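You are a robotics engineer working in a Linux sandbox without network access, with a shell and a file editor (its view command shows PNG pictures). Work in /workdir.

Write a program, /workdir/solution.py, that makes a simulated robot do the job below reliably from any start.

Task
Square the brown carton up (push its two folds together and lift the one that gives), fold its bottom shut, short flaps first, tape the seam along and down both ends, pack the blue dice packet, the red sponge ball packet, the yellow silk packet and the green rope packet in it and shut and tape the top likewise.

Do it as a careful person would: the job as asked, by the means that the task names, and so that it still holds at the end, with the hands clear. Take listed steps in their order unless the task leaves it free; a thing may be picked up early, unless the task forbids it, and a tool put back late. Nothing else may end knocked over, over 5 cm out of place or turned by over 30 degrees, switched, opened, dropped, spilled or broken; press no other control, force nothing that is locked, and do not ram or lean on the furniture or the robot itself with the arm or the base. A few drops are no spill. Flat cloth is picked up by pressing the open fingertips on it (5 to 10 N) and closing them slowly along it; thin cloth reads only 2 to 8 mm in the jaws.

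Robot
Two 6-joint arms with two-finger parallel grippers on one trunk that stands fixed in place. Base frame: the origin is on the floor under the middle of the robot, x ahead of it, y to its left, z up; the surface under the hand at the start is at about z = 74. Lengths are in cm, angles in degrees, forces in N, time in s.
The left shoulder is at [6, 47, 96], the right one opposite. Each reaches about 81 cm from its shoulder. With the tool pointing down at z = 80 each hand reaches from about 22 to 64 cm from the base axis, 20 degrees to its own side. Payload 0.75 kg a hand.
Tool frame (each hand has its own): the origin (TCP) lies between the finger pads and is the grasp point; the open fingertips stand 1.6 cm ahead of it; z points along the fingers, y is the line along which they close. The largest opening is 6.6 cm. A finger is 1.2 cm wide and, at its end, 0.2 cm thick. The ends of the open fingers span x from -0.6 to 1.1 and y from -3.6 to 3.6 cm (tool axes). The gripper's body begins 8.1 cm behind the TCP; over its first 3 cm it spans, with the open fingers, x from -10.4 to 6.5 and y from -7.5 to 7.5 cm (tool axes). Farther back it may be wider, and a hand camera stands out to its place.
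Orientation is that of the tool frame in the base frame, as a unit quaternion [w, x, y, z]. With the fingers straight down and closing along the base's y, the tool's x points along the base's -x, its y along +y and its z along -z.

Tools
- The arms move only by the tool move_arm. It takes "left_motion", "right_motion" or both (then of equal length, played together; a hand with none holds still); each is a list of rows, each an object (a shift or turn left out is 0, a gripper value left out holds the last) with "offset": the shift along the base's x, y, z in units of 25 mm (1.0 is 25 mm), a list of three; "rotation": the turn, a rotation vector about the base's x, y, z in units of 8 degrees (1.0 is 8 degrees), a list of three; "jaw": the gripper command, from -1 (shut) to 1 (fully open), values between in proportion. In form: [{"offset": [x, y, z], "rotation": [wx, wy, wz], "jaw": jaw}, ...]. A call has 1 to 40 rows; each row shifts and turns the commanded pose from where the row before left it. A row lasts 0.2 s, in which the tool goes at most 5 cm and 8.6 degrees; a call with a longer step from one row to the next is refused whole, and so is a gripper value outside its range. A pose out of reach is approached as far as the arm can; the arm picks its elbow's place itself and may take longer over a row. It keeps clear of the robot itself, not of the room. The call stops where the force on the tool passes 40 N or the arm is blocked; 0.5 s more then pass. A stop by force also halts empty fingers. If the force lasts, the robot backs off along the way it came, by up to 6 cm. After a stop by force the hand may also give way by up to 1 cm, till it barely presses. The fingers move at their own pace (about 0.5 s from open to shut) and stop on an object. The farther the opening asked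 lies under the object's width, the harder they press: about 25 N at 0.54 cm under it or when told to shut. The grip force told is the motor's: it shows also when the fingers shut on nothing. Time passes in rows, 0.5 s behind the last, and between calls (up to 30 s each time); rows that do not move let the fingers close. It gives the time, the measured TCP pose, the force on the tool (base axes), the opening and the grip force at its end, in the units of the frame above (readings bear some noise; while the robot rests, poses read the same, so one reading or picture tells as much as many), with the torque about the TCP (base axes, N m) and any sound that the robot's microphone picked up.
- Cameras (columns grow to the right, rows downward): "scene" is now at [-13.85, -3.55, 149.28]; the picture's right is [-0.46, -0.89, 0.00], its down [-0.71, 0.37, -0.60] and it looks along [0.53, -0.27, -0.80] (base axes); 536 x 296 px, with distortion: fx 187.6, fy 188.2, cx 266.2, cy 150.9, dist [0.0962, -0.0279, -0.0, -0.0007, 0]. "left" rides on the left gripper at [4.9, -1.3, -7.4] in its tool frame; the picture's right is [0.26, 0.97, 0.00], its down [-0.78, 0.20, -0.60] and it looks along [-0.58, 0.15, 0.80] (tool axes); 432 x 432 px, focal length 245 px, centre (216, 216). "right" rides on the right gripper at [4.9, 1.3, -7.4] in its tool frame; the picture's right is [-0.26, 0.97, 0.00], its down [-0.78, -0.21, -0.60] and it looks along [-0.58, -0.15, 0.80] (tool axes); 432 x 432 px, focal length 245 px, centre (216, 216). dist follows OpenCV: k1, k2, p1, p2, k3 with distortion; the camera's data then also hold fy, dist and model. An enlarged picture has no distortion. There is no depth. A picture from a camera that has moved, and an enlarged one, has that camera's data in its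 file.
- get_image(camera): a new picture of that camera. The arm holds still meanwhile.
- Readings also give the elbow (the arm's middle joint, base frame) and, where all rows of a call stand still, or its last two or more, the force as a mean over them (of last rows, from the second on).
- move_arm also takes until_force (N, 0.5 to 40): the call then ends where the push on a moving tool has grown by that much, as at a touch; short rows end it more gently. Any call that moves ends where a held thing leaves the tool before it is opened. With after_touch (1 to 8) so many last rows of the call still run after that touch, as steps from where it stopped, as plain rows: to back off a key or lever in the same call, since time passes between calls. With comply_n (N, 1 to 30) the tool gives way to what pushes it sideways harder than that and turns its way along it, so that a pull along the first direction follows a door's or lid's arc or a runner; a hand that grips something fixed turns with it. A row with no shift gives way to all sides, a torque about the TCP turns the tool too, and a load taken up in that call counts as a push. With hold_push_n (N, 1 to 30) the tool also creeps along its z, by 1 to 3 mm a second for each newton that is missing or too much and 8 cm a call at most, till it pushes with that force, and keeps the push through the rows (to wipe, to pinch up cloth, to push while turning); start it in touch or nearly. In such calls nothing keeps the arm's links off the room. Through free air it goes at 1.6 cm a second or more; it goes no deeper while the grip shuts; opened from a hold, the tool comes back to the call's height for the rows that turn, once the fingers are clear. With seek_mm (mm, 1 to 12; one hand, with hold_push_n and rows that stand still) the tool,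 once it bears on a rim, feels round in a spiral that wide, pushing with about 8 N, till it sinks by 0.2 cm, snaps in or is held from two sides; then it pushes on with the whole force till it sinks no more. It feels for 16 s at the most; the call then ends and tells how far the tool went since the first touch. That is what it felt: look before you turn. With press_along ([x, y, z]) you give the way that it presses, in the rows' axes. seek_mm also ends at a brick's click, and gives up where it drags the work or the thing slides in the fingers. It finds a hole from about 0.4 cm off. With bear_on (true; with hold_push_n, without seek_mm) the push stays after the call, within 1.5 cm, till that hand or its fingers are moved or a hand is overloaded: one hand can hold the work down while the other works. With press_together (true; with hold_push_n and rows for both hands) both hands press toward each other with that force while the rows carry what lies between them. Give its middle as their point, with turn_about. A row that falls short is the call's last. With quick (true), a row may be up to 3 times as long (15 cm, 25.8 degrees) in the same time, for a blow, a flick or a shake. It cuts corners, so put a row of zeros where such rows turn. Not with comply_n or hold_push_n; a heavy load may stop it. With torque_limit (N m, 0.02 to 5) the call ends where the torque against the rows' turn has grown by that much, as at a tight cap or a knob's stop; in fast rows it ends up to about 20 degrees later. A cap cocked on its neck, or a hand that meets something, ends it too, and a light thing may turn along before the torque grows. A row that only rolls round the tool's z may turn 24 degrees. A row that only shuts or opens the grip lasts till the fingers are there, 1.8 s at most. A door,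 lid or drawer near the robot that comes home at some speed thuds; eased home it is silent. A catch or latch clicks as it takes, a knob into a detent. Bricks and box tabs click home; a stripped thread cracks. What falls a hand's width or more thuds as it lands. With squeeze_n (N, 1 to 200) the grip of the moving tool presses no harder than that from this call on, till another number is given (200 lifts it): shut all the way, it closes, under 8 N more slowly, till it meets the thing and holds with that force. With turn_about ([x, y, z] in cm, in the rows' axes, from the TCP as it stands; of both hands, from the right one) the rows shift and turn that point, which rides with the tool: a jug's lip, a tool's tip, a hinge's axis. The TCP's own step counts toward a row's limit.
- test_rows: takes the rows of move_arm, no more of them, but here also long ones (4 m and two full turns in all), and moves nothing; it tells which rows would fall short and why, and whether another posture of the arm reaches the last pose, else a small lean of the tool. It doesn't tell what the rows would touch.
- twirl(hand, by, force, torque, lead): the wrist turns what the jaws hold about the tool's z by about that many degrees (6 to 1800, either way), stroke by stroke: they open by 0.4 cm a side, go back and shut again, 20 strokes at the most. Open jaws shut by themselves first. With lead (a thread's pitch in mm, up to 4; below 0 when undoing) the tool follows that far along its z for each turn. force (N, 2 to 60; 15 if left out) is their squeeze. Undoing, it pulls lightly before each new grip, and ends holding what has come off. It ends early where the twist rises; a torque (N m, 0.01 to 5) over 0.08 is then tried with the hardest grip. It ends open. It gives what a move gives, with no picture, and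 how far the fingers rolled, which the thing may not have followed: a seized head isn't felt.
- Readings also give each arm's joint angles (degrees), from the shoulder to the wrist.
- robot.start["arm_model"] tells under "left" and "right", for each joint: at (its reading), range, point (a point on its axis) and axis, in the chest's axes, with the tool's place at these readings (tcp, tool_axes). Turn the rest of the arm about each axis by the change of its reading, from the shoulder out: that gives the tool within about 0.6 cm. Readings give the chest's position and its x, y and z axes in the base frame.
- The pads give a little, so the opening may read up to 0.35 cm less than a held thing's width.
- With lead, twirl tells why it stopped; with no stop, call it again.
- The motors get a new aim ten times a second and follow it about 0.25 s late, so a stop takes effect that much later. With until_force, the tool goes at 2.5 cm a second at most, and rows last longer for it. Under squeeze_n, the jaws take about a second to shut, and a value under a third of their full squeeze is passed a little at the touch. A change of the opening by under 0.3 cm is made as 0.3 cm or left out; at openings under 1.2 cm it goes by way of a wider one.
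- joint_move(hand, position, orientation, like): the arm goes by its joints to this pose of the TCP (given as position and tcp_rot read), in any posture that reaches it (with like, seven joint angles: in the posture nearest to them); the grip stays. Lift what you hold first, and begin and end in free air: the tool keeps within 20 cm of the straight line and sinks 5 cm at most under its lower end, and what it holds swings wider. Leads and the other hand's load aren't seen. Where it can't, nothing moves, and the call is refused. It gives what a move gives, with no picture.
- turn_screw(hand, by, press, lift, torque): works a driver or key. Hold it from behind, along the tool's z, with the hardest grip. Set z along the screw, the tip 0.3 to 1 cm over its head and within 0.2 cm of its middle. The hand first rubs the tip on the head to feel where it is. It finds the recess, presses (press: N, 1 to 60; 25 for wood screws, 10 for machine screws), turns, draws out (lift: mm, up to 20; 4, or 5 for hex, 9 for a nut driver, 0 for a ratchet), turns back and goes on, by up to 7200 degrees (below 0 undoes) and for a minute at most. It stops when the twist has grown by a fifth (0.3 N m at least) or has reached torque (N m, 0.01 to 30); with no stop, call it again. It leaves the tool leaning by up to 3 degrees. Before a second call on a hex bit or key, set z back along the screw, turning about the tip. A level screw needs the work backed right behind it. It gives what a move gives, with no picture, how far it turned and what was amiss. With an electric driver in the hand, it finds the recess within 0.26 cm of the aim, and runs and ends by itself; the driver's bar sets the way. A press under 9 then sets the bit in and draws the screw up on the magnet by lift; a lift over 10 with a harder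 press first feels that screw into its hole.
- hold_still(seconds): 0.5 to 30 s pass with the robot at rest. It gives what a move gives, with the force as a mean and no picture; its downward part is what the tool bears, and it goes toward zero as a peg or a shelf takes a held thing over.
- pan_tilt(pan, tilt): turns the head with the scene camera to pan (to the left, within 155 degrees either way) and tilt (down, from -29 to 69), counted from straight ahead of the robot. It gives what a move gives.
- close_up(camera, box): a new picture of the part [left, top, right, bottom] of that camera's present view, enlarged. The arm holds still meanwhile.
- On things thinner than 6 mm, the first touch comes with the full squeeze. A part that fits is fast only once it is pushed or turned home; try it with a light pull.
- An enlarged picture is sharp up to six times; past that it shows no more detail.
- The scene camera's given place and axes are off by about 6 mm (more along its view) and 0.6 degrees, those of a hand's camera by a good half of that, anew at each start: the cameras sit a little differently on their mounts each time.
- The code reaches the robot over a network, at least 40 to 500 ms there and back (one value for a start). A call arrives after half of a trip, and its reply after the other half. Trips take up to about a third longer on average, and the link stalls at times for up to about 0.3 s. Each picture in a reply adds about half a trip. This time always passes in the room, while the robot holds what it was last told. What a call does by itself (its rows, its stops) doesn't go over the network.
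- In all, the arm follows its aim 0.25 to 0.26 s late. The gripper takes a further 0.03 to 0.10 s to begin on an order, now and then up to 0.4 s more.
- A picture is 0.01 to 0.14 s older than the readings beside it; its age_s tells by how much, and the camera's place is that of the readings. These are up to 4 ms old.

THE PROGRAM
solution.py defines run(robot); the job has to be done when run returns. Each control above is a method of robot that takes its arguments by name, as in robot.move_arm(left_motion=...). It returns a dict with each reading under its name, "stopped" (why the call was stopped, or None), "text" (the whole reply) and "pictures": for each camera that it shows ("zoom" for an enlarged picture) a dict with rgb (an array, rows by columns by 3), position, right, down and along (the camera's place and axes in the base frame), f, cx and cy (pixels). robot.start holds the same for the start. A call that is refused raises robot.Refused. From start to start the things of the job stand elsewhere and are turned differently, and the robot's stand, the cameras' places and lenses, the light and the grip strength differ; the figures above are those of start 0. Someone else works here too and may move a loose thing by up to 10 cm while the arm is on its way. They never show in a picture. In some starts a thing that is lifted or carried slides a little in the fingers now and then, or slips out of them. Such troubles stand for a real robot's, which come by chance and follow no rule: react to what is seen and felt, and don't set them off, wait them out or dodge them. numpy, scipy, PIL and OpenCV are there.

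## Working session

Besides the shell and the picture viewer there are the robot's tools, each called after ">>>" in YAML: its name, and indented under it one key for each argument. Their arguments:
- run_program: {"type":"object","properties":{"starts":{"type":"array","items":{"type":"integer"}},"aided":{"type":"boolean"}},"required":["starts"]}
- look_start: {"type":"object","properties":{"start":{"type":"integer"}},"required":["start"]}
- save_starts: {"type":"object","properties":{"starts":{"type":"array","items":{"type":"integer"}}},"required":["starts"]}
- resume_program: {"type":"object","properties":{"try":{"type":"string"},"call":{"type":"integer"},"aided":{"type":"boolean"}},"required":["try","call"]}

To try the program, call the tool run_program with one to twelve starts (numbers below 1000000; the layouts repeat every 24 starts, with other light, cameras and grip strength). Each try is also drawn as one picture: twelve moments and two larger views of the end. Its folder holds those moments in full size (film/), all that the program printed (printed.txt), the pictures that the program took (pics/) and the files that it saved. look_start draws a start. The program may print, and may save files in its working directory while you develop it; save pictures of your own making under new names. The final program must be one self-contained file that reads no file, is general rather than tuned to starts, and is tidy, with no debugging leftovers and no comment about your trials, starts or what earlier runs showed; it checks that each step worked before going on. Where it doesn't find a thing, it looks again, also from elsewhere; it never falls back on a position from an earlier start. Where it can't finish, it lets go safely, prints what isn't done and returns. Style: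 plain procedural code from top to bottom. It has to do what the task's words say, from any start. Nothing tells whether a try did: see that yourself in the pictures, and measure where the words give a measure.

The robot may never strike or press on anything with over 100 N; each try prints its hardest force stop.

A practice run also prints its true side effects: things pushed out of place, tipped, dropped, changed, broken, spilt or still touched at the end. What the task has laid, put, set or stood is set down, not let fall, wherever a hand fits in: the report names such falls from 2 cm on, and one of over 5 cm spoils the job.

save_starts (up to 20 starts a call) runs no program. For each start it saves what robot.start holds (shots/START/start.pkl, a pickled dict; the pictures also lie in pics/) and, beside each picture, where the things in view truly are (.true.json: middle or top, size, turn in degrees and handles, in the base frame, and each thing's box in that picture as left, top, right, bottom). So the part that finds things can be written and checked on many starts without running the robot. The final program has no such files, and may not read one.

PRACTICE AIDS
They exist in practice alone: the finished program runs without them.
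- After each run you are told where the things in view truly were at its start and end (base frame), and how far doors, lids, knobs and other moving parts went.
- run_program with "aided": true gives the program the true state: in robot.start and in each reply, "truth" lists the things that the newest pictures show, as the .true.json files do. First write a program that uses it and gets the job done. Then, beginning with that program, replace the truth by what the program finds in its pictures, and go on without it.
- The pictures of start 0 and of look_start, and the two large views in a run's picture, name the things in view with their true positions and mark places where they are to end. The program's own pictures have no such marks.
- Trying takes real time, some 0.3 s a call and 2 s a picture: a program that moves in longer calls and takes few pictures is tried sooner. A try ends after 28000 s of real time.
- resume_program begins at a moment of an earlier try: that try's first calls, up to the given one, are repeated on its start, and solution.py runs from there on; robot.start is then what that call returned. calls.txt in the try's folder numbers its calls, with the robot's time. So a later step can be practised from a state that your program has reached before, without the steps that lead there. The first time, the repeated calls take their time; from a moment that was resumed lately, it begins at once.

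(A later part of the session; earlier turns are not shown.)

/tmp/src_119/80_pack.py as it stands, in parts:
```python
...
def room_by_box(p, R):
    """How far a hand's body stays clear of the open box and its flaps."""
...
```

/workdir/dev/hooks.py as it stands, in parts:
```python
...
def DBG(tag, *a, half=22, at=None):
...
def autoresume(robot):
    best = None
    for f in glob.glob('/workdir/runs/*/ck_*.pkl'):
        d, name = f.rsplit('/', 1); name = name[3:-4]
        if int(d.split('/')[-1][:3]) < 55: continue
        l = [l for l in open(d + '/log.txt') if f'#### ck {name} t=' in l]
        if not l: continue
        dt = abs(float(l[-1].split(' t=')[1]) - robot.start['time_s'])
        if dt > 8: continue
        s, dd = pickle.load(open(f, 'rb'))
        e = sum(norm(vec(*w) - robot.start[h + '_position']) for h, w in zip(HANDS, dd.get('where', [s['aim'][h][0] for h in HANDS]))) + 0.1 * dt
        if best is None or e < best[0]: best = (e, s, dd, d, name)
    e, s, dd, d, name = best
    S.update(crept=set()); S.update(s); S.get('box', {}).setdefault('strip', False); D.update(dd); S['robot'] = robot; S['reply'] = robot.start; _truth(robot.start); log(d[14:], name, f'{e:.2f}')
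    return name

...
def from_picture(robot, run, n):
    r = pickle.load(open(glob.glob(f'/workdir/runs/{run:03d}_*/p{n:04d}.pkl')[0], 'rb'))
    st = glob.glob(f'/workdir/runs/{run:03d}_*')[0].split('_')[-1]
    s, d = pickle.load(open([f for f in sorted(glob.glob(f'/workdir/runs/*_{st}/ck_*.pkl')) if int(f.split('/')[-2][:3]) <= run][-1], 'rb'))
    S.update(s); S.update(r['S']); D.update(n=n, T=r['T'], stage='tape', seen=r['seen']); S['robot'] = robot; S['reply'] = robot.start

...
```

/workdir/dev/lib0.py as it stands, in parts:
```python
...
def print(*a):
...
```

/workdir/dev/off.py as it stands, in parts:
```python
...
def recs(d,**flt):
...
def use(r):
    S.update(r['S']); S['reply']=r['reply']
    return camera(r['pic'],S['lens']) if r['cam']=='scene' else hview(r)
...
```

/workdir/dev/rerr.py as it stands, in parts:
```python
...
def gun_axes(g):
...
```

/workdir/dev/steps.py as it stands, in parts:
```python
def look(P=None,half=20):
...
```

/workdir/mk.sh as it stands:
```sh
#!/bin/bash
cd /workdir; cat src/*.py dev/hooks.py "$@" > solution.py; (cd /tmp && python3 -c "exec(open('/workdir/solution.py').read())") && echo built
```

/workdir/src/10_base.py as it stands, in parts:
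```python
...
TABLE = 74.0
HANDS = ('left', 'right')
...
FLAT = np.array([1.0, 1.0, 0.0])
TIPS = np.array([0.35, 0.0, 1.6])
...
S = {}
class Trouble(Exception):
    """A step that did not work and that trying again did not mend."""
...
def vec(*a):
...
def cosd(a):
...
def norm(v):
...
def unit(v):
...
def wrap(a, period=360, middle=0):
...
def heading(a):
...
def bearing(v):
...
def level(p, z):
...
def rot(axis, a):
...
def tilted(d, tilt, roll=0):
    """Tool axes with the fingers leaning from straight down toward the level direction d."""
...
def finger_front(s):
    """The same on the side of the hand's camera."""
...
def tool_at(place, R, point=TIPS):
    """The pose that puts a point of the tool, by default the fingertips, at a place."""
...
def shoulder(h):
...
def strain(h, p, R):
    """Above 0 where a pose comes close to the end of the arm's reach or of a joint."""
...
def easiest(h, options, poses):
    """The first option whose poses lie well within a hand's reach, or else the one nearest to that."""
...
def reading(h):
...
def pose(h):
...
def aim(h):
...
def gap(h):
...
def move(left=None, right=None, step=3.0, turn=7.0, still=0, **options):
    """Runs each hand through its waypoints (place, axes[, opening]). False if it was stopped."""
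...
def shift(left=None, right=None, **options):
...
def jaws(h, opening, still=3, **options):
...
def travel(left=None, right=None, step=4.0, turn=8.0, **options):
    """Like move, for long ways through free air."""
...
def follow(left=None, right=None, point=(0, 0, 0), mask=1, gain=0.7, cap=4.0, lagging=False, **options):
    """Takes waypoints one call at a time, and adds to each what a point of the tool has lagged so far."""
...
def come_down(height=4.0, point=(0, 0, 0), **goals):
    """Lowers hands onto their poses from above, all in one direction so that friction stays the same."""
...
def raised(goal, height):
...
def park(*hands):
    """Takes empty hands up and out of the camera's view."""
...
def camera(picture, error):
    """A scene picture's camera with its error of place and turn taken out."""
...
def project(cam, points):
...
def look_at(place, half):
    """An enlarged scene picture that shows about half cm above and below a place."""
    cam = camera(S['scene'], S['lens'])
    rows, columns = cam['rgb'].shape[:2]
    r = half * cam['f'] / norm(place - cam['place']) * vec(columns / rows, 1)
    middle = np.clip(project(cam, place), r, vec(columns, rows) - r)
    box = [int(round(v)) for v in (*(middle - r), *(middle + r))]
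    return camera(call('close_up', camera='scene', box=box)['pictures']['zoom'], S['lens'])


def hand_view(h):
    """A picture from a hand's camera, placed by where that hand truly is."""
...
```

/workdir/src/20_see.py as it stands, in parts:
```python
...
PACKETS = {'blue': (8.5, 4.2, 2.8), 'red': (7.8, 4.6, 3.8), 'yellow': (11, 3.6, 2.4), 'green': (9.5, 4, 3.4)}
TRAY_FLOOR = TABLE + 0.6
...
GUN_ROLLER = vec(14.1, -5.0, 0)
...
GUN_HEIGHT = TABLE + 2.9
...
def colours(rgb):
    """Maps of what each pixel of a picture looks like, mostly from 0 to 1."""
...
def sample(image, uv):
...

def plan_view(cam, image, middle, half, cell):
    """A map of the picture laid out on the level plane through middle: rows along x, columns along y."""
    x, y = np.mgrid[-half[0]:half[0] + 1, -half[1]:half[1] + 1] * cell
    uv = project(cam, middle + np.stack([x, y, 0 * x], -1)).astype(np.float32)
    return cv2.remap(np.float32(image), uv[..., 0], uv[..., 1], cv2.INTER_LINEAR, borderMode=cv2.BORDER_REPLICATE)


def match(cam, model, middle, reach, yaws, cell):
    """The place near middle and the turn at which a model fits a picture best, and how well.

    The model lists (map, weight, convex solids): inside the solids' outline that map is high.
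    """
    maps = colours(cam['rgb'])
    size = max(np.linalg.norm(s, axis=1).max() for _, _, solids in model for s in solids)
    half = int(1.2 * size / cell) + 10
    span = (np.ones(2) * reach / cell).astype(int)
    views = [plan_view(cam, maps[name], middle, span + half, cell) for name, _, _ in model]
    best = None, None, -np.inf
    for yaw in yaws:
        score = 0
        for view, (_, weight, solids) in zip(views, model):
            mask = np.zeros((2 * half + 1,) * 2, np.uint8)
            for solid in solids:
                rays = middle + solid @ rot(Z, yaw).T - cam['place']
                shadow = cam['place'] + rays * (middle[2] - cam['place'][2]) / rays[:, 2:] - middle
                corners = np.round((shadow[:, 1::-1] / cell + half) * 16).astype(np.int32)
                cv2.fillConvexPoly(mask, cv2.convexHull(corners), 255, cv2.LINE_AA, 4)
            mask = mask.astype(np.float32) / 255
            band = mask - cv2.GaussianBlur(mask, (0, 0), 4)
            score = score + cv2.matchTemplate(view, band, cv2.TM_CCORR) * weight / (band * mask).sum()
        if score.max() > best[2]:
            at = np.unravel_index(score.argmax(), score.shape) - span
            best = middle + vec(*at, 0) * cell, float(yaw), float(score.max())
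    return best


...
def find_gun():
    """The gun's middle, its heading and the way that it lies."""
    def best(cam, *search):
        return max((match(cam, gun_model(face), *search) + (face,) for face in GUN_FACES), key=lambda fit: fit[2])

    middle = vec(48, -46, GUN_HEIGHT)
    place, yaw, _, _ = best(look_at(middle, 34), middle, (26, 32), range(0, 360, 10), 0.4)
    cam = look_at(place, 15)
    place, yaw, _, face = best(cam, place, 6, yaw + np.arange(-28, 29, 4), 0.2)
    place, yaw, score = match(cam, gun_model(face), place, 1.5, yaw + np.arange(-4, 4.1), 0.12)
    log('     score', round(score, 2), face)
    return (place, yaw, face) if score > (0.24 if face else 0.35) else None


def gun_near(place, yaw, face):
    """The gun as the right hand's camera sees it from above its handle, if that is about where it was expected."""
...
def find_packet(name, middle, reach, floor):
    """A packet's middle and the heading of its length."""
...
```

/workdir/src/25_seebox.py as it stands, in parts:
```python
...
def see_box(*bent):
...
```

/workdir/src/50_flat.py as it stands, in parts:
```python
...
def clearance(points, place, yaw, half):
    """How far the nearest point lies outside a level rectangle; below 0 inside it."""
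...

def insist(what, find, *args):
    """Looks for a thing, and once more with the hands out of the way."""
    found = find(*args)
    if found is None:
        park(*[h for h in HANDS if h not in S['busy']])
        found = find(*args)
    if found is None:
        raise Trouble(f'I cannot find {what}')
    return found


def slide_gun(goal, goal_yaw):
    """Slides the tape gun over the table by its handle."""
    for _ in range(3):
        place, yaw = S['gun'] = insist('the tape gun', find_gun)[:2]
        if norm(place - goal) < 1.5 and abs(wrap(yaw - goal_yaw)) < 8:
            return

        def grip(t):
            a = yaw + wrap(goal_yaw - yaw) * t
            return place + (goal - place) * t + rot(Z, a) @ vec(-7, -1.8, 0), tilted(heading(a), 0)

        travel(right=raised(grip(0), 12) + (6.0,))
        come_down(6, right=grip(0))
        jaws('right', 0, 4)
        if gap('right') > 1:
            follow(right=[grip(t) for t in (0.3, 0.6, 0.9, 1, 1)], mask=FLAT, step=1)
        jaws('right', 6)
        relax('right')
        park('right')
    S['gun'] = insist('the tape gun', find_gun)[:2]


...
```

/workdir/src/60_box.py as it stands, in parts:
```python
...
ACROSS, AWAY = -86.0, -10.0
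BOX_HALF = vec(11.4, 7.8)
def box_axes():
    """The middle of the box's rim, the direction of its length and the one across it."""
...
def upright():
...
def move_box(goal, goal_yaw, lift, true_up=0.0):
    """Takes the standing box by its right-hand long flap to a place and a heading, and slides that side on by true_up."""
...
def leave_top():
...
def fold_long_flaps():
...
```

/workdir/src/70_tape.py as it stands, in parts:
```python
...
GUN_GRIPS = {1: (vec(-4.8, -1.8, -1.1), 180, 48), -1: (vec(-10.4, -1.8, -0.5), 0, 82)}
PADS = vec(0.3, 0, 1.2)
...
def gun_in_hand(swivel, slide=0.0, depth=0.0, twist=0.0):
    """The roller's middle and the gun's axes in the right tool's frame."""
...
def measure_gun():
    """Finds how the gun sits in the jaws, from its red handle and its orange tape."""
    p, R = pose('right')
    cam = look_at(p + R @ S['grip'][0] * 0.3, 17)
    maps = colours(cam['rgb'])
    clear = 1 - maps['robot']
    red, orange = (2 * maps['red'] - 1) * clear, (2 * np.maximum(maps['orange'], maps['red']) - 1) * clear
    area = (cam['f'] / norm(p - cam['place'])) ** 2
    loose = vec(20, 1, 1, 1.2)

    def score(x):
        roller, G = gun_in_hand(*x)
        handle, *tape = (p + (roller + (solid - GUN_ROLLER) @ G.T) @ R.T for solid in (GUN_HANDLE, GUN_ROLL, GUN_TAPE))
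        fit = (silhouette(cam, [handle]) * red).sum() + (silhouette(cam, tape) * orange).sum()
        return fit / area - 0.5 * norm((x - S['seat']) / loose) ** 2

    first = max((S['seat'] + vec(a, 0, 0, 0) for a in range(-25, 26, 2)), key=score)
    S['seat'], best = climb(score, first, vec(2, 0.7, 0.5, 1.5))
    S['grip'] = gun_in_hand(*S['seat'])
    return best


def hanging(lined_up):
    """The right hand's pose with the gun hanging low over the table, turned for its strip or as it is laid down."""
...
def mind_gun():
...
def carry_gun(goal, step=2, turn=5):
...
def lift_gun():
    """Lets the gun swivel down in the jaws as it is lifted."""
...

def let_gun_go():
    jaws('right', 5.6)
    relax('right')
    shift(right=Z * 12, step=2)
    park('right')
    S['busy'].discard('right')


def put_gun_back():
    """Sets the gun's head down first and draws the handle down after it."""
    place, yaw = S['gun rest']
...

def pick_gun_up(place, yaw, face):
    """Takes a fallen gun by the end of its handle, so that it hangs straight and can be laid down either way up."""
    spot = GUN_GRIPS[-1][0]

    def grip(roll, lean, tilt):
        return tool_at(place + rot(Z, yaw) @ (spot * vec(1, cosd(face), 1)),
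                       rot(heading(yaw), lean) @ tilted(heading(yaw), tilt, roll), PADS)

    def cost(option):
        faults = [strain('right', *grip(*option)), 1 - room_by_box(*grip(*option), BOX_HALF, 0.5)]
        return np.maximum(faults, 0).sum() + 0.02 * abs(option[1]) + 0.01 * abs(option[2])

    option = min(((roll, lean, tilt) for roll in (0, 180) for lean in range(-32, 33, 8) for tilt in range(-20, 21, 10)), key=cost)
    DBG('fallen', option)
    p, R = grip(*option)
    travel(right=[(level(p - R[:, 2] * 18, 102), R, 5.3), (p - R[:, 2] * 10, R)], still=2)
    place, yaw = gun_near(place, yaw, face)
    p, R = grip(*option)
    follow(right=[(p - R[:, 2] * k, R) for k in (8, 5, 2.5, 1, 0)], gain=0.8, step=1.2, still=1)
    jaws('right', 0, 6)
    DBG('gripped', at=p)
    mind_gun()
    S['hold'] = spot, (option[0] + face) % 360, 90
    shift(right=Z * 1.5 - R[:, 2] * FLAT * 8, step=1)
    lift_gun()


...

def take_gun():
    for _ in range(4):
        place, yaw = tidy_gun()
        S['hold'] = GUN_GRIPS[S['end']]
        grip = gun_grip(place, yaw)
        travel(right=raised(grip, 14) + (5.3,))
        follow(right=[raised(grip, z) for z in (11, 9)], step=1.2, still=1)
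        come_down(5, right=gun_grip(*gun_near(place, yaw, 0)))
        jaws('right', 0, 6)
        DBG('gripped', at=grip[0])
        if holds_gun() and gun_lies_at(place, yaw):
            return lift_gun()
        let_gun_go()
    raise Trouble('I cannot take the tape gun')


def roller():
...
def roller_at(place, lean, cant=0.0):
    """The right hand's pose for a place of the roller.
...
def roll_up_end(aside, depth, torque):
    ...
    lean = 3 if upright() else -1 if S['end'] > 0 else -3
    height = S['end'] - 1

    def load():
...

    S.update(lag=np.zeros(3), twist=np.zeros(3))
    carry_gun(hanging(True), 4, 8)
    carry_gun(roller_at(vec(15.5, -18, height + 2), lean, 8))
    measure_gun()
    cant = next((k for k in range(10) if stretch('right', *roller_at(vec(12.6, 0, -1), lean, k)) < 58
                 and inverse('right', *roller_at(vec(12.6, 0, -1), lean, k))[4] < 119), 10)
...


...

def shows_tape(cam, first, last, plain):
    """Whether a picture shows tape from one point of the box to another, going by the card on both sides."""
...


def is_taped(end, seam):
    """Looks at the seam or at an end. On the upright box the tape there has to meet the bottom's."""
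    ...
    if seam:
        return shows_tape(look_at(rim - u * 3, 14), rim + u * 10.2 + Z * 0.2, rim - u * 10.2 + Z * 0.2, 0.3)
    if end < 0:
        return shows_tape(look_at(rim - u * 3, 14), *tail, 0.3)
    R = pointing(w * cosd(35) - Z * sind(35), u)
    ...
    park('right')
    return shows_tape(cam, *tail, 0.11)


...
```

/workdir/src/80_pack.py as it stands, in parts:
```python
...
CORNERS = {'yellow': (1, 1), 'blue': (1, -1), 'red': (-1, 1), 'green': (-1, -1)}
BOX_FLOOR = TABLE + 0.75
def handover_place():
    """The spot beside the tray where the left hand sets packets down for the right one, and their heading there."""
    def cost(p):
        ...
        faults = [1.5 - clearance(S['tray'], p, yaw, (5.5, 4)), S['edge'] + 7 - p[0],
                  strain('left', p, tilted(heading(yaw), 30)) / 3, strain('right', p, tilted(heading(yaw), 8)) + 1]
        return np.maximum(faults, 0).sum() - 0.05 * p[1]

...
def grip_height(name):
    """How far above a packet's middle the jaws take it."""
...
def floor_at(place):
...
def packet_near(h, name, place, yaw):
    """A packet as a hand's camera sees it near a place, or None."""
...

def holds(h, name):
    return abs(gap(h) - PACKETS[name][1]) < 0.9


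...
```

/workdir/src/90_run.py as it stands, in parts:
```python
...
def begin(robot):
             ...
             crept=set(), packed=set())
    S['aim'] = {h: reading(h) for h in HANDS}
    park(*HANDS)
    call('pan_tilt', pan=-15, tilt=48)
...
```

View /workdir/view/a.png

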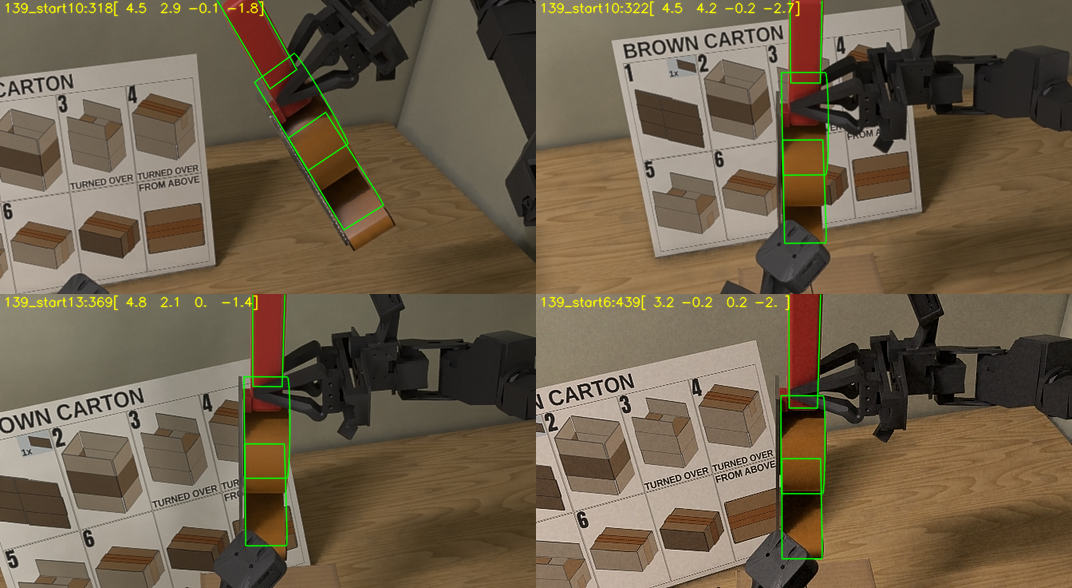

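```bash
cd /workdir && python3 - <<'E'
p='src/70_tape.py'; s=open(p).read()
s=s.replace("""    cam = look_at(p + R @ S['grip'][0] * 0.3, 17)
    maps = colours(cam['rgb'])
    clear = 1 - maps['robot']
    red, orange = (2 * maps['red'] - 1) * clear, (2 * np.maximum(maps['orange'], maps['red']) - 1) * clear
""","""    cam = look_at(p + R @ (S['grip'][0] - S['grip'][1] @ (GUN_ROLLER + vec(3, 0, 0))), 19)
    maps = colours(cam['rgb'])
    clear = 1 - maps['robot']
    red, orange = (2 * maps['red'] - 1) * clear, (2 * maps['orange'] - 1) * (1 - maps['red']) * clear
""")
open(p,'w').write(s)
E
cat > dev/rerr2.py <<'E'
import sys
exec(open('/workdir/dev/off.py').read())
exec(open('/workdir/dev/rerr.py').read().split('for s in sys')[0].split('\n',2)[2])
np.set_printoptions(precision=1)
for s in sys.argv[2:]:
    out=[]; seat=None
    for r in recs(f'{sys.argv[1]}_start{s}'):
        if 'measure_gun' not in r['by']: continue
        cam=use(r); look_at=lambda *a:cam
        if norm(S['seat'][1:])>0 and seat is not None: S['seat']=seat; S['grip']=gun_in_hand(*seat)
        else: out.append('|')
        measure_gun(); seat=S['seat']
        A,c=gun_axes(r['T']['red tape gun']); e=(c+A@GUN_ROLLER-roller())@A
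        out.append(f"{seat[1]:.1f}/{e[0]:.1f}")
    print(s,*out[:34])
E
python3 dev/rerr2.py 139 2 5 6 8 9 10 11 12 13 14 15 16
```

```text
2 | -0.3/-1.1 -0.5/-1.4 -0.3/-1.0 -0.6/-1.2 | -0.1/-0.9 -0.0/-0.8
5 | -0.5/-1.1 -0.6/-1.4 -0.2/-0.7 -0.5/-1.0 | -0.6/-0.8 -0.5/-0.7 | -0.5/-0.8 -0.5/-0.8
6 | 0.2/-0.4 -0.2/-1.1 -0.1/-0.7 -0.2/-0.7 | -0.4/-0.7 -0.4/-0.8 | -0.4/-0.7 -0.3/-0.7 | -0.5/-0.8 -0.4/-0.7 | 0.4/-0.3 0.4/-0.6 -0.2/-0.8 -0.4/-0.9 | -0.5/-0.8 -0.5/-0.9 | -0.5/-0.7 -0.5/-0.8
8 | 0.0/-0.5 -0.2/-0.7 0.2/-0.1 -0.1/-0.5 | -1.2/-0.6 -1.2/-0.6 | 0.2/-0.4 0.4/-0.2 -0.1/-0.4 -0.0/-0.5 | 0.1/-0.5 0.4/-0.1 | 0.1/-0.3 0.3/-0.2 | 0.1/-0.7 0.4/-0.2 | 0.1/-0.4 0.3/-0.2
9 | 0.2/0.4 -0.6/-0.6 -0.7/-0.1 -0.7/-0.1 | 1.2/-0.4 1.4/-0.3 | 0.9/-0.4 1.0/-0.3 | -0.0/0.1 -0.2/-0.0 -0.6/-0.0 -0.7/-0.1 | 1.0/-0.5 1.3/-0.2
10 | -0.4/-1.0 -0.6/-1.2 -0.7/-0.7 -1.0/-0.5
11 | -0.5/-0.8 -0.5/-1.0 0.1/-0.3 -0.2/-0.7 | -0.2/-0.6 -0.3/-0.6 | -0.2/-0.6 -0.3/-0.6 | -0.1/-0.6 -0.0/-0.4
12 | -2.0/-0.9 -2.2/-1.1 -2.3/-0.7 -2.4/-0.9 | -0.4/-0.8 -0.8/-0.9 | -0.7/-0.9 -0.6/-0.9
13 | -0.0/-0.6 -0.7/-1.3 -0.4/-0.5 -0.6/-0.7 | -0.5/-0.6 -0.3/-0.5 | -0.5/-0.6 -0.6/-0.7 | -0.6/-0.7 -0.7/-0.9 | 0.5/-0.7 0.6/-0.5
14 | 0.1/-0.6 -0.2/-0.9 -0.3/-0.6 -0.6/-0.9 | 0.2/-0.6 -0.3/-1.2 -0.2/-0.6 -0.6/-1.0 | -0.4/-0.9 -0.4/-0.9
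15 | -0.2/-1.2
16 | 0.2/-0.7 -0.2/-0.9 -0.2/-0.5 -0.4/-0.8 | -1.6/-0.3 -1.9/-0.5 | 0.2/-0.6 0.3/-0.5 -0.7/-0.6 -1.0/-0.8 | -0.4/-0.8 -0.3/-0.6
```

```bash
cd /workdir && python3 - <<'E'
exec(open('/workdir/dev/off.py').read())
exec(open('/workdir/dev/rerr.py').read().split('for s in sys')[0].split('\n',2)[2])
np.set_printoptions(precision=1)
for s in (2,5,6,8,9,10,11,12,13,14,15,16):
    R=[r for r in recs(f'139_start{s}') if 'measure_gun' in r['by']]
    o=[]
    for r in R[:4]:
        cam=use(r); look_at=lambda *a:cam; measure_gun(); A,c=gun_axes(r['T']['red tape gun']); p,Q=pose('right')
        o.append(f"{(p+Q@PADS-c)@A} g{gap('right')}")
    print(s,R[0]['reply']['right_finger_force'],*o[:3], R[0]['T'].get('carton leaflet',{}).get('centre'))
E
sed -n 330,336p runs/139_start15/calls.txt | cut -c1-300; grep -n "slid\|slip" runs/139_start*/printed.txt | head
```

```text
2 22.4 [-4.  -1.2 -1.6] g2.17 [-4.1 -1.4 -1.7] g2.17 [-4.2 -1.5 -1.8] g2.17 [84.3, 4.3, 87.3]
5 33.4 [-4.3 -1.8 -0.8] g2.16 [-4.2 -1.6 -0.9] g2.16 [-4.4 -1.5 -1.1] g2.16 [84.3, -9.2, 87.3]
6 32.8 [-4.3 -1.6 -1.3] g2.17 [-4.  -1.6 -1.3] g2.17 [-4.3 -1.7 -1.2] g2.17 [79.2, -0.9, 87.3]
8 32.8 [-4.3 -1.8 -1.5] g2.18 [-4.4 -1.8 -1.4] g2.18 [-4.6 -1.6 -1.5] g2.18 [73.9, -9.7, 87.3]
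9 30.2 [-4.9 -2.3 -1.5] g2.16 [-4.9 -2.2 -1.8] g2.16 [-5.4 -2.1 -1.8] g2.16 [84.0, -22.0, 87.3]
10 31.6 [-4.2 -2.1 -1.2] g2.18 [-4.2 -2.  -0.5] g2.18 [-4.7 -2.1 -0.8] g2.22 [89.0, -22.2, 87.3]
11 30.7 [-4.6 -1.1 -1.8] g2.18 [-4.5 -1.4 -1.8] g2.18 [-4.5 -1.3 -1.9] g2.18 [84.3, -8.0, 87.3]
12 31.1 [-6.1 -2.7  0.9] g2.16 [-6.1 -2.4  0.9] g2.16 [-6.5 -2.6  0.9] g2.16 [84.9, -21.2, 87.3]
13 33.1 [-4.3 -2.3 -1.1] g2.17 [-4.3 -2.3 -0.9] g2.17 [-4.8 -2.2 -1. ] g2.17 [74.7, -6.8, 87.3]
14 27.4 [-4.2 -1.  -1.1] g2.18 [-4.2 -1.1 -1. ] g2.18 [-4.5 -1.2 -1.1] g2.18 [79.7, -8.5, 87.3]
15 31.0 [-3.9 -1.5 -1.3] g2.16 [79.8, -7.3, 87.3]
16 33.0 [-4.  -1.6 -1. ] g2.17 [-4.2 -1.5 -0.8] g2.17 [-4.5 -1.5 -0.9] g2.17 [79.5, -8.0, 87.3]
330 607.5 s move_arm
331 615.4 s move_arm
332 619.8 s move_arm
333 619.9 s close_up
334 623.1 s move_arm
335 625.4 s move_arm
336 626.2 s move_arm
```

```bash
cd /workdir && python3 - <<'E'
def sub(p,a,b,n=1):
    s=open(p).read(); assert s.count(a)>=1,(p,a); open(p,'w').write(s.replace(a,b) if n==0 else s.replace(a,b,n))
def cut(p,a,b,new):
    s=open(p).read(); i=s.index(a); j=s.index(b,i) if b else len(s); open(p,'w').write(s[:i]+new+s[j:])
# cameras
sub('src/10_base.py','''    """An enlarged scene picture that shows about half cm above and below a place."""
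''','''    """An enlarged scene picture that shows about half cm above and below a place, unless a hand is to look."""
    if S['hand looks']:
        return look_from_above(S['box']['rim'] + vec(20, 0, 0) if half > 25 and 'box' in S else place)
''')
open('src/10_base.py','a').write('''

def look_from_above(place):
    """A picture of a place from the nearest free hand. Of the whole table, only the part behind the box needs one."""
    h = min(HANDS, key=lambda h: (h in S['busy'], norm(place - shoulder(h))))
    d = unit((place - shoulder(h)) * FLAT)
    travel(**{h: (level(place - d * 6, 106), tilted(d, 0), 6.6)}, still=2)
    return hand_view(h)
''')
sub('src/20_see.py','def plan_view(cam, image, middle, half, cell):','def plan_view(cam, image, middle, half, cell, border=cv2.BORDER_REPLICATE):')
sub('src/20_see.py','borderMode=cv2.BORDER_REPLICATE)','borderMode=border)')
sub('src/20_see.py','middle, span + half, cell) for name','middle, span + half, cell, cv2.BORDER_CONSTANT) for name')
sub('src/20_see.py','''    middle = vec(48, -46, GUN_HEIGHT)
    place, yaw, _, _ = best(look_at(middle, 34), middle, (26, 32),''','''    middle = vec(48, -41, GUN_HEIGHT)
    place, yaw, _, _ = best(look_at(middle, 34), middle, (26, 37),''')
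cut('src/50_flat.py','def insist(','def slide_gun','''def insist(what, find, *args):
    """Looks for a thing, once more with the hands out of the way, and then with a hand's camera."""
    free = [h for h in HANDS if h not in S['busy']]
    found = find(*args)
    if found is None:
        park(*free)
        found = find(*args)
    if found is None and free:
        S['hand looks'] = True
        found = find(*args)
        S['hand looks'] = False
        park(*free)
    if found is None:
        raise Trouble(f'I cannot find {what}')
    return found


''')
sub('src/90_run.py',"    S['aim'] = {h: reading(h) for h in HANDS}\n","    S['aim'], S['hand looks'] = {h: reading(h) for h in HANDS}, False\n")
# tape
p='src/70_tape.py'
sub(p,"for a in range(-25, 26, 2)), key=score)","for a in range(-50, 26, 2)), key=score)")
cut(p,'def shows_tape(','def is_taped','''def shows_tape(cam, first, last):
    """Whether a picture shows tape all the way from one point of the box to another, by its left edge."""
    line = np.linspace(first, last, int(norm(last - first) * 5))
    across = np.outer(np.arange(-1.2, 6, 0.1), box_axes()[2])
    red = sample(colours(cam['rgb'])['r'], project(cam, line[:, None] + across))
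    step = max((red[:, k:k + 12].mean(1) - red[:, k + 18:k + 30].mean(1) for k in range(42)), key=np.mean)
    log('   taped', np.round(100 * ndimage.uniform_filter1d(step, 4)).astype(int)[::max(1, len(line) // 14)])
    return ndimage.uniform_filter1d(step, 4).min() > 0.04


''')
sub(p,", rim - u * 10.2 + Z * 0.2, 0.3)",", rim - u * 10.2 + Z * 0.2)")
sub(p,"*tail, 0.3)","*tail)"); sub(p,"*tail, 0.11)","*tail)")
sub(p,'''    carry_gun(hanging(True), 4, 8)
    carry_gun(roller_at(vec(15.5, -18''','''    carry_gun(hanging(True), 4, 8)
    if S['end'] < 0:
        swivel_gun()
    carry_gun(roller_at(vec(15.5, -18''')
sub(p,'def let_gun_go():','''def swivel_gun():
    """Tips the hand so that a gun which the pads hold too stiffly swivels the rest of the way."""
    measure_gun()
    lack = max(0, S['hold'][2] - S['seat'][0])
    p, R = hanging(True)
    carry_gun((p, R @ rot(vec(0, -1, 0), lack)))
    S['seat'][0] += lack
    S['grip'] = gun_in_hand(*S['seat'])


def let_gun_go():''')
cut(p,'def pick_gun_up(','def take_gun','''def roomiest(poses):
    """The pose of the right hand that is easiest to reach beside the box, its index, and how bad it is still."""
    faults = [max(0, strain('right', p, R)) + max(0, 1 - room_by_box(p, R, BOX_HALF, 0.5)) for p, R in poses]
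    k = int(np.argmin([fault + 0.02 * np.degrees(np.arccos(-R[2, 2] * 0.9999)) for fault, (_, R) in zip(faults, poses)]))
    return k, faults[k]


def pick_gun_up(place, yaw, face):
    """Takes a fallen gun by the end of its handle, so that it hangs straight and can be laid down either way up.

    False if the hand cannot get there.
    """
    spot = GUN_GRIPS[-1][0]

    def grip(roll, lean, tilt):
        return tool_at(place + rot(Z, yaw) @ (spot * vec(1, cosd(face), 1)),
                       rot(heading(yaw), lean) @ tilted(heading(yaw), tilt, roll), PADS)

    options = [(roll, lean, tilt) for roll in (0, 180) for lean in range(-32, 33, 8) for tilt in range(-20, 21, 10)]
    k, fault = roomiest([grip(*option) for option in options])
    DBG('fallen', options[k], fault)
    if fault > 1.5:
        return False
    p, R = grip(*options[k])
    travel(right=[(level(p - R[:, 2] * 18, 102), R, 5.3), (p - R[:, 2] * 10, R)], still=2)
    place, yaw = gun_near(place, yaw, face)
    p, R = grip(*options[k])
    follow(right=[(p - R[:, 2] * back, R) for back in (8, 5, 2.5, 1, 0)], gain=0.8, step=1.2, still=1)
    jaws('right', 0, 6)
    DBG('gripped', at=p)
    mind_gun()
    S['hold'] = spot, (options[k][0] + face) % 360, 90
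    shift(right=Z * 1.5 - R[:, 2] * FLAT * 8, step=1)
    lift_gun()
    return True


def drag_gun(place, yaw):
    """Drags a fallen gun past the box toward its resting place, with the fingertips on its roll."""
    roll = level(place + heading(yaw) * 3.5, TABLE + 6.5)
    rest = level(S['gun rest'][0], roll[2])
    past = vec(roll[0], min(roll[1], S['box']['rim'][1] - 22), roll[2])
    axes = [tilted(heading(a), tilt) for a in range(-30, 121, 15) for tilt in (0, 12, 24, 36)]
    R = axes[roomiest([tool_at(roll, R) for R in axes])[0]]
    travel(right=tool_at(level(roll, 100), R) + (2.5,))
    come_down(right=tool_at(roll + Z * 5, R))
    move(right=aim('right'), hold_push_n=10, press_along=[0, 0, -1], still=25)
    DBG('on gun', at=roll)
    for leg in (past - roll, rest - past):
        shift(right=leg, step=0.8, hold_push_n=10, press_along=[0, 0, -1])
    park('right')


def tip_gun(place, yaw, face):
    """Tips a gun that stands on edge onto its plate, or the other way where the box leaves no room for that."""
    roll = level(place + heading(yaw) * 3, TABLE + 8.5)
    d = heading(yaw + face)
    if clearance([roll + d * 10], S['box']['rim'], S['box']['yaw'], BOX_HALF) < 0:
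        d = -d
    R = tilted(heading(bearing(roll - shoulder('right'))), 10)
    travel(right=tool_at(roll - d * 6 + Z * 13, R) + (0,))
    follow(right=[tool_at(roll - d * 6 + Z * z, R) for z in (6, 0)], step=1.5)
    shift(right=d * 9, step=0.6, still=3)
    park('right')


def tidy_gun():
    """Sees to it that the gun lies hub up at its resting place."""
    for attempt in range(7):
        place, yaw, face = insist('the tape gun', find_gun)
        if face == 0 and norm(place - S['gun rest'][0]) < 5 and abs(wrap(yaw - S['gun rest'][1])) < 18:
            return place, yaw
        try:
            if abs(face) == 90 and attempt % 3 < 2:
                tip_gun(place, yaw, face)
            elif abs(face) != 90 and pick_gun_up(place, yaw, face):
                put_gun_back()
            else:
                drag_gun(place, yaw)
        except Dropped:
            let_gun_go()
    raise Trouble('I cannot lay the fallen tape gun back')


''')
sub(p,'''"""The pose of the right hand that is easiest to reach beside the box, its index, and how bad it is still."""''','''"""Which of some poses of the right hand is the easiest beside the box, and how bad even that one is."""''')
sub(p,'''        let_gun_go()
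        tidy_gun()
    if S['box']['strip']:
        leave_top()
        see_box()
''','''        let_gun_go()
        leave_top()
        tidy_gun()
        if not S['box']['strip']:
            S['box'] = insist('the box', likeliest_box, dict(S['box'], flaps=vec(90, 90, 50, 50)), S['box'])
            return fold_long_flaps()
    else:
        leave_top()
    see_box()
''')
# packing
p='src/80_pack.py'
sub(p,"strain('right', p, tilted(heading(yaw), 8)) + 1]","strain('right', p - heading(yaw) * 2.3, tilted(heading(yaw), 8)) + 0.5]")
cut(p,'def holds(h, name)',None,'''def holds(h):
    return 1.8 < gap(h) < 5.4


def pick(h, name, found, grip, wary):
    """Looks at a packet from close by, takes it in the pose that grip gives and lifts it. True if it is held.

    A wary hand gives up where its camera does not show the packet at its place.
    """
    def back(k, aside=0.0):
        p, R = grip(*found)
        return p + unit(Z - R[:, 2]) * k + R[:, 0] * aside, R, PACKETS[name][1] + 1.9 if wary else 6.6

    travel(**{h: [(level(back(9)[0], 97),) + back(9)[1:], back(9, 2.5 * (h == 'right'))]}, still=1)
    seen = packet_near(h, name, *found)
    if seen and norm(seen[0] - found[0]) < 2.5:
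        found = seen
    elif wary:
        return False
    follow(**{h: [back(k) for k in (7, 5.8, 4.8)]}, gain=0.8, step=1.2, still=1)
    seen = packet_near(h, name, *found)
    if wary and not (seen and abs((seen[0] - found[0]) @ back(0)[1][:, 1]) < 0.8 and norm(seen[0] - found[0]) < 2):
        return False
    follow(**{h: [back(k) for k in (3, 1.2, 0)]}, gain=0.8, step=1.2, still=1, lagging=True)
    DBG('down', at=found[0], half=14)
    jaws(h, 0, 4)
    if not holds(h):
        jaws(h, 6.6)
    shift(**{h: Z * 3}, step=1)
    shift(**{h: Z * 7}, step=2)
    return holds(h)


def set_down(h, goal, height):
    """Lowers a held packet from a height onto its place and lets go."""
    opening = gap(h) + 1.3
    follow(**{h: [raised(goal, z) for z in (height, height - 1.5, 3, 1.5)]}, gain=0.8, step=1.2, still=1)
    shift(**{h: Z * (goal[0] - pose(h)[0])[2]}, step=0.4, until_force=14)
    DBG('set', at=goal[0], half=20)
    jaws(h, opening)
    shift(**{h: -goal[1][:, 2] * 4}, step=1)


def tray_way():
    """The direction of the tray's length that leads away from the left shoulder."""
    middle, yaw = S['tray place']
    return heading(wrap(yaw + 90, 180, bearing(middle - shoulder('left'))))


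def draw_near(name, place):
    """Hooks the left fingertips behind a packet at the far end of the tray and draws it past the tray's middle."""
    _, width, height = PACKETS[name]
    way = tray_way()
    goal = S['tray place'][0] - way * 5

    def hook(p, turn, tilt):
        spot = level(p + way * (width / 2 + 3), TRAY_FLOOR + max(1.5, height - 1.4))
        return tool_at(spot, tilted(heading(bearing(way) + turn), tilt), finger_front(0)) + (3.5,)

    turn, tilt = easiest('left', [(-2.5 * k, 42 + k) for k in range(12)], lambda option: [hook(place, *option)])
    travel(left=raised(hook(place, turn, tilt), 14))
    come_down(5, left=hook(place, turn, tilt), point=TIPS)
    DBG('hook', turn, tilt, at=place, half=16)
    follow(left=[hook(place + (goal - place) * t, turn * (1 - t), tilt) for t in np.linspace(0, 1, 9)[1:]],
           point=TIPS, gain=0.6, lagging=True, step=0.7)
    DBG('drawn', at=place, half=16)
    shift(left=Z * 4 + way * 2, step=1)
    park('left')


def left_grip(name, option, place, yaw):
    """The left hand's pose at a packet. For reach it tilts, then twists, leans and keeps to the packet's near end."""
    tilt, twist, lean, back = option
    yaw = wrap(yaw, 180, bearing(place - shoulder('left')))
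    side = np.sign(wrap(bearing(place - shoulder('left')) - yaw))
    d = heading(yaw + side * twist)
    return place + Z * grip_height(name) - heading(yaw) * back, rot(d, side * lean) @ tilted(d, tilt)


def fetch(name, found, wary):
    """Brings a packet to the handover spot with the left hand. True if it has left its place."""
    spot, spot_yaw = S['handover']

    def leaving(option):
        height = PACKETS[name][2] / 2 + grip_height(name)
        return spot + Z * height - heading(spot_yaw) * option[3], tilted(heading(spot_yaw), option[0])

    options = [(tilt, 0, 0, 0) for tilt in range(20, 37, 4)] + [(36, 0, 0, 1), (36, 0, 0, 2)]
    options += [(36 + 6 * k, 15 * k, 12 * k, 2) for k in np.linspace(0.1, 1, 10)]
    option = easiest('left', options, lambda o: [left_grip(name, o, *found), leaving(o)])
    DBG('fetch', option)
    held = pick('left', name, found, lambda *packet: left_grip(name, option, *packet), wary)
    if held:
        travel(left=raised(leaving(option), 9), step=3, turn=6)
        if holds('left'):
            set_down('left', leaving(option), 7)
    park('left')
    return held


def right_grip(name, place, yaw):
    """The right hand's pose at a packet that points along yaw: off its middle, so that the hand fits into the box."""
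    d = heading(yaw)
    return place + Z * grip_height(name) + d * (6.15 - PACKETS[name][0] / 2), tilted(d, -8)


def right_grip_fault(name, place, yaw):
    p, R = right_grip(name, place, yaw)
    return max(0, strain('right', p, R)) + 2 * max(0, -room_by_box(p, R, (11.5, 12), 8.5))


def shows_in_box(name):
    """Whether the right hand's camera, held over the box, shows a packet's colour on the box's floor."""
    cam = hand_view('right')
    floor = plan_view(cam, colours(cam['rgb'])[name + ' packet'], level(S['box']['rim'], BOX_FLOOR + 2.5), (14, 21), 0.5)
    log('   in box', name, floor.sum() / 4)
    return floor.sum() / 4 > 8


def put_in(name, found, wary):
    """Takes a packet with the right hand and sets it down in its corner of the box."""
    rim, u, w = box_axes()
    along, across = CORNERS[name]
    goal = (level(rim + u * along * 3.8 + w * across * 3, BOX_FLOOR + PACKETS[name][2] / 2 + grip_height(name) + 0.6),
            rot(u, across * 14) @ tilted(-along * u, -8))
    if pick('right', name, found, lambda place, yaw: right_grip(name, place, wrap(yaw, 180, found[1])), wary):
        shift(right=Z * (99 - aim('right')[0][2]), step=2)
        travel(right=raised(goal, 21), step=3, turn=6)
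        if holds('right'):
            set_down('right', goal, 11)
            shift(right=Z * 16, step=2)
        jaws('right', 6.6)
        if shows_in_box(name):
            S['packed'].add(name)
    park('right')


def look_for_packet(name, place):
    """Finds a packet near a place, or else anywhere on the table."""
    found = find_packet(name, place, 11, floor_at(place)) or insist(
        f'the {name} packet', find_packet, name, vec(44, -5, 0), (26, 38), TABLE)
    if floor_at(found[0]) != floor_at(place):
        found = find_packet(name, found[0], 3, floor_at(found[0])) or found
    return found


def pack_one(name):
    """Takes a packet from wherever it lies now one step nearer to the box, till it is inside."""
    place, stays = S['packets'][name][0], 0
    for attempt in range(10):
        last = place
        place, yaw = look_for_packet(name, place)
        stays = stays + 1 if attempt and norm(place - last) < 1 else 0
        yaw = min((yaw, yaw + 180), key=lambda a: right_grip_fault(name, place, a))
        far = strain('left', *left_grip(name, (28, 0, 0, 0), place, yaw)) > 0 and (place - S['tray place'][0]) @ tray_way() > 2
        if clearance([place], S['box']['rim'], S['box']['yaw'], BOX_HALF) < 0:
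            S['packed'].add(name)
        elif floor_at(place) == TABLE and right_grip_fault(name, place, yaw) < 2.2:
            see_box()
            put_in(name, (place, yaw), stays < 3)
        elif floor_at(place) != TABLE and far and len(S['packed']) == 3 and stays < 2:
            draw_near(name, place)
        elif fetch(name, (place, yaw), stays < 2):
            place = S['handover'][0]
        if name in S['packed']:
            return
    raise Trouble(f'I cannot get the {name} packet into the box')


def pack():
    S['handover'] = handover_place()
    move_box(vec(42, S['handover'][0][1] - 21.5, 0), ACROSS, 3)
    S['packets'] = {name: look_for_packet(name, place) for name, (place, _) in S['packets'].items()}
    for name in sorted(PACKETS, key=lambda n: S['packets'][n][0] @ tray_way()):
        pack_one(name)
    see_box()
''')
sub('dev/hooks.py',"    S.update(crept=set()); S.update(s); S.get","    S.update(crept=set()); S['hand looks'] = False; S.update(s); S.get")
sub('dev/hooks.py',"    S.update(s); S.update(r['S']);","    S['hand looks'] = False; S.update(s); S.update(r['S']);")
sub('dev/off.py',"    S.update(r['S']); S['reply']","    S['hand looks']=False; S.update(r['S']); S['reply']")
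E
cat > dev/t_tape.py <<'E'
import sys
exec(open('/workdir/dev/off.py').read())
out=[]
log=lambda *a: out.append(a[1])
for d in sys.argv[1:]:
    for r in recs(d):
        if 'is_taped' not in r['by']: continue
        cam=use(r); rim,u,w=box_axes(); res=[]
        e=1 if r['cam']=='right' else -1
        tail=[rim+u*e*11.4-Z*k for k in (1,6 if upright() else 4.7)]
        ok=shows_tape(cam,*tail); s=f"{r['dir'][9:]}:{r['n']} {e} {int(ok)} {out[-1].min()}/{out[-1].max()}"
        if e<0: ok=shows_tape(cam,rim+u*10.2+Z*.2,rim-u*10.2+Z*.2); s+=f" seam {int(ok)} {out[-1].min()}"
        print(s,end=' | ')
    print()
E
python3 dev/t_tape.py 139_start{2,5,6,8,11,13,14} 125_start0
```

```text
2:398 -1 0 0/2 seam 1 21 | 2:400 1 1 10/14 | 2:403 -1 0 0/1 seam 1 22 | 2:475 -1 1 21/24 seam 1 22 | 
5:369 -1 0 0/1 seam 1 21 | 5:371 1 1 13/15 | 5:374 -1 0 0/1 seam 1 21 | 5:447 -1 0 0/25 seam 1 22 | 5:520 -1 1 22/26 seam 1 21 | 
6:514 -1 0 0/2 seam 1 21 | 6:516 1 1 11/14 | 6:519 -1 0 0/2 seam 1 21 | 6:590 -1 0 1/22 seam 1 21 | 6:662 -1 0 -1/22 seam 1 22 | 6:735 -1 1 21/24 seam 1 22 | 6:1255 -1 0 -1/21 seam 1 22 | 6:1257 1 1 11/13 | 6:1261 -1 0 -1/21 seam 1 22 | 6:1332 -1 1 10/22 seam 1 22 | 6:1405 -1 1 18/21 seam 1 21 | 
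8:416 -1 0 -1/0 seam 1 21 | 8:418 1 1 9/13 | 8:421 -1 0 0/0 seam 1 21 | 8:494 -1 1 21/23 seam 1 21 | 8:1013 -1 0 0/22 seam 1 22 | 8:1015 1 1 7/12 | 8:1089 1 1 6/12 | 8:1164 1 1 5/12 | 8:1237 1 1 6/12 | 8:1311 1 1 6/12 | 
11:368 -1 0 -1/1 seam 1 22 | 11:370 1 1 12/14 | 11:373 -1 0 -1/1 seam 1 21 | 11:444 -1 0 0/24 seam 1 21 | 11:517 -1 0 0/23 seam 1 21 | 11:588 -1 1 22/23 seam 1 21 | 
13:444 -1 0 0/0 seam 1 22 | 13:446 1 1 11/12 | 13:449 -1 0 0/0 seam 1 22 | 13:519 -1 0 0/22 seam 1 21 | 13:592 -1 0 0/22 seam 1 22 | 13:663 -1 0 0/22 seam 1 22 | 13:735 -1 0 0/22 seam 1 22 | 
14:444 -1 0 0/1 seam 0 0 | 14:556 -1 0 -1/1 seam 1 22 | 14:558 1 1 12/15 | 14:561 -1 0 0/1 seam 1 22 | 14:633 -1 1 22/25 seam 1 22 | 
0:374 -1 0 0/0 seam 1 21 | 0:376 1 0 -1/15 | 0:449 1 1 13/15 | 0:452 -1 0 0/1 seam 1 21 | 0:525 -1 1 22/23 seam 1 21 | 
```

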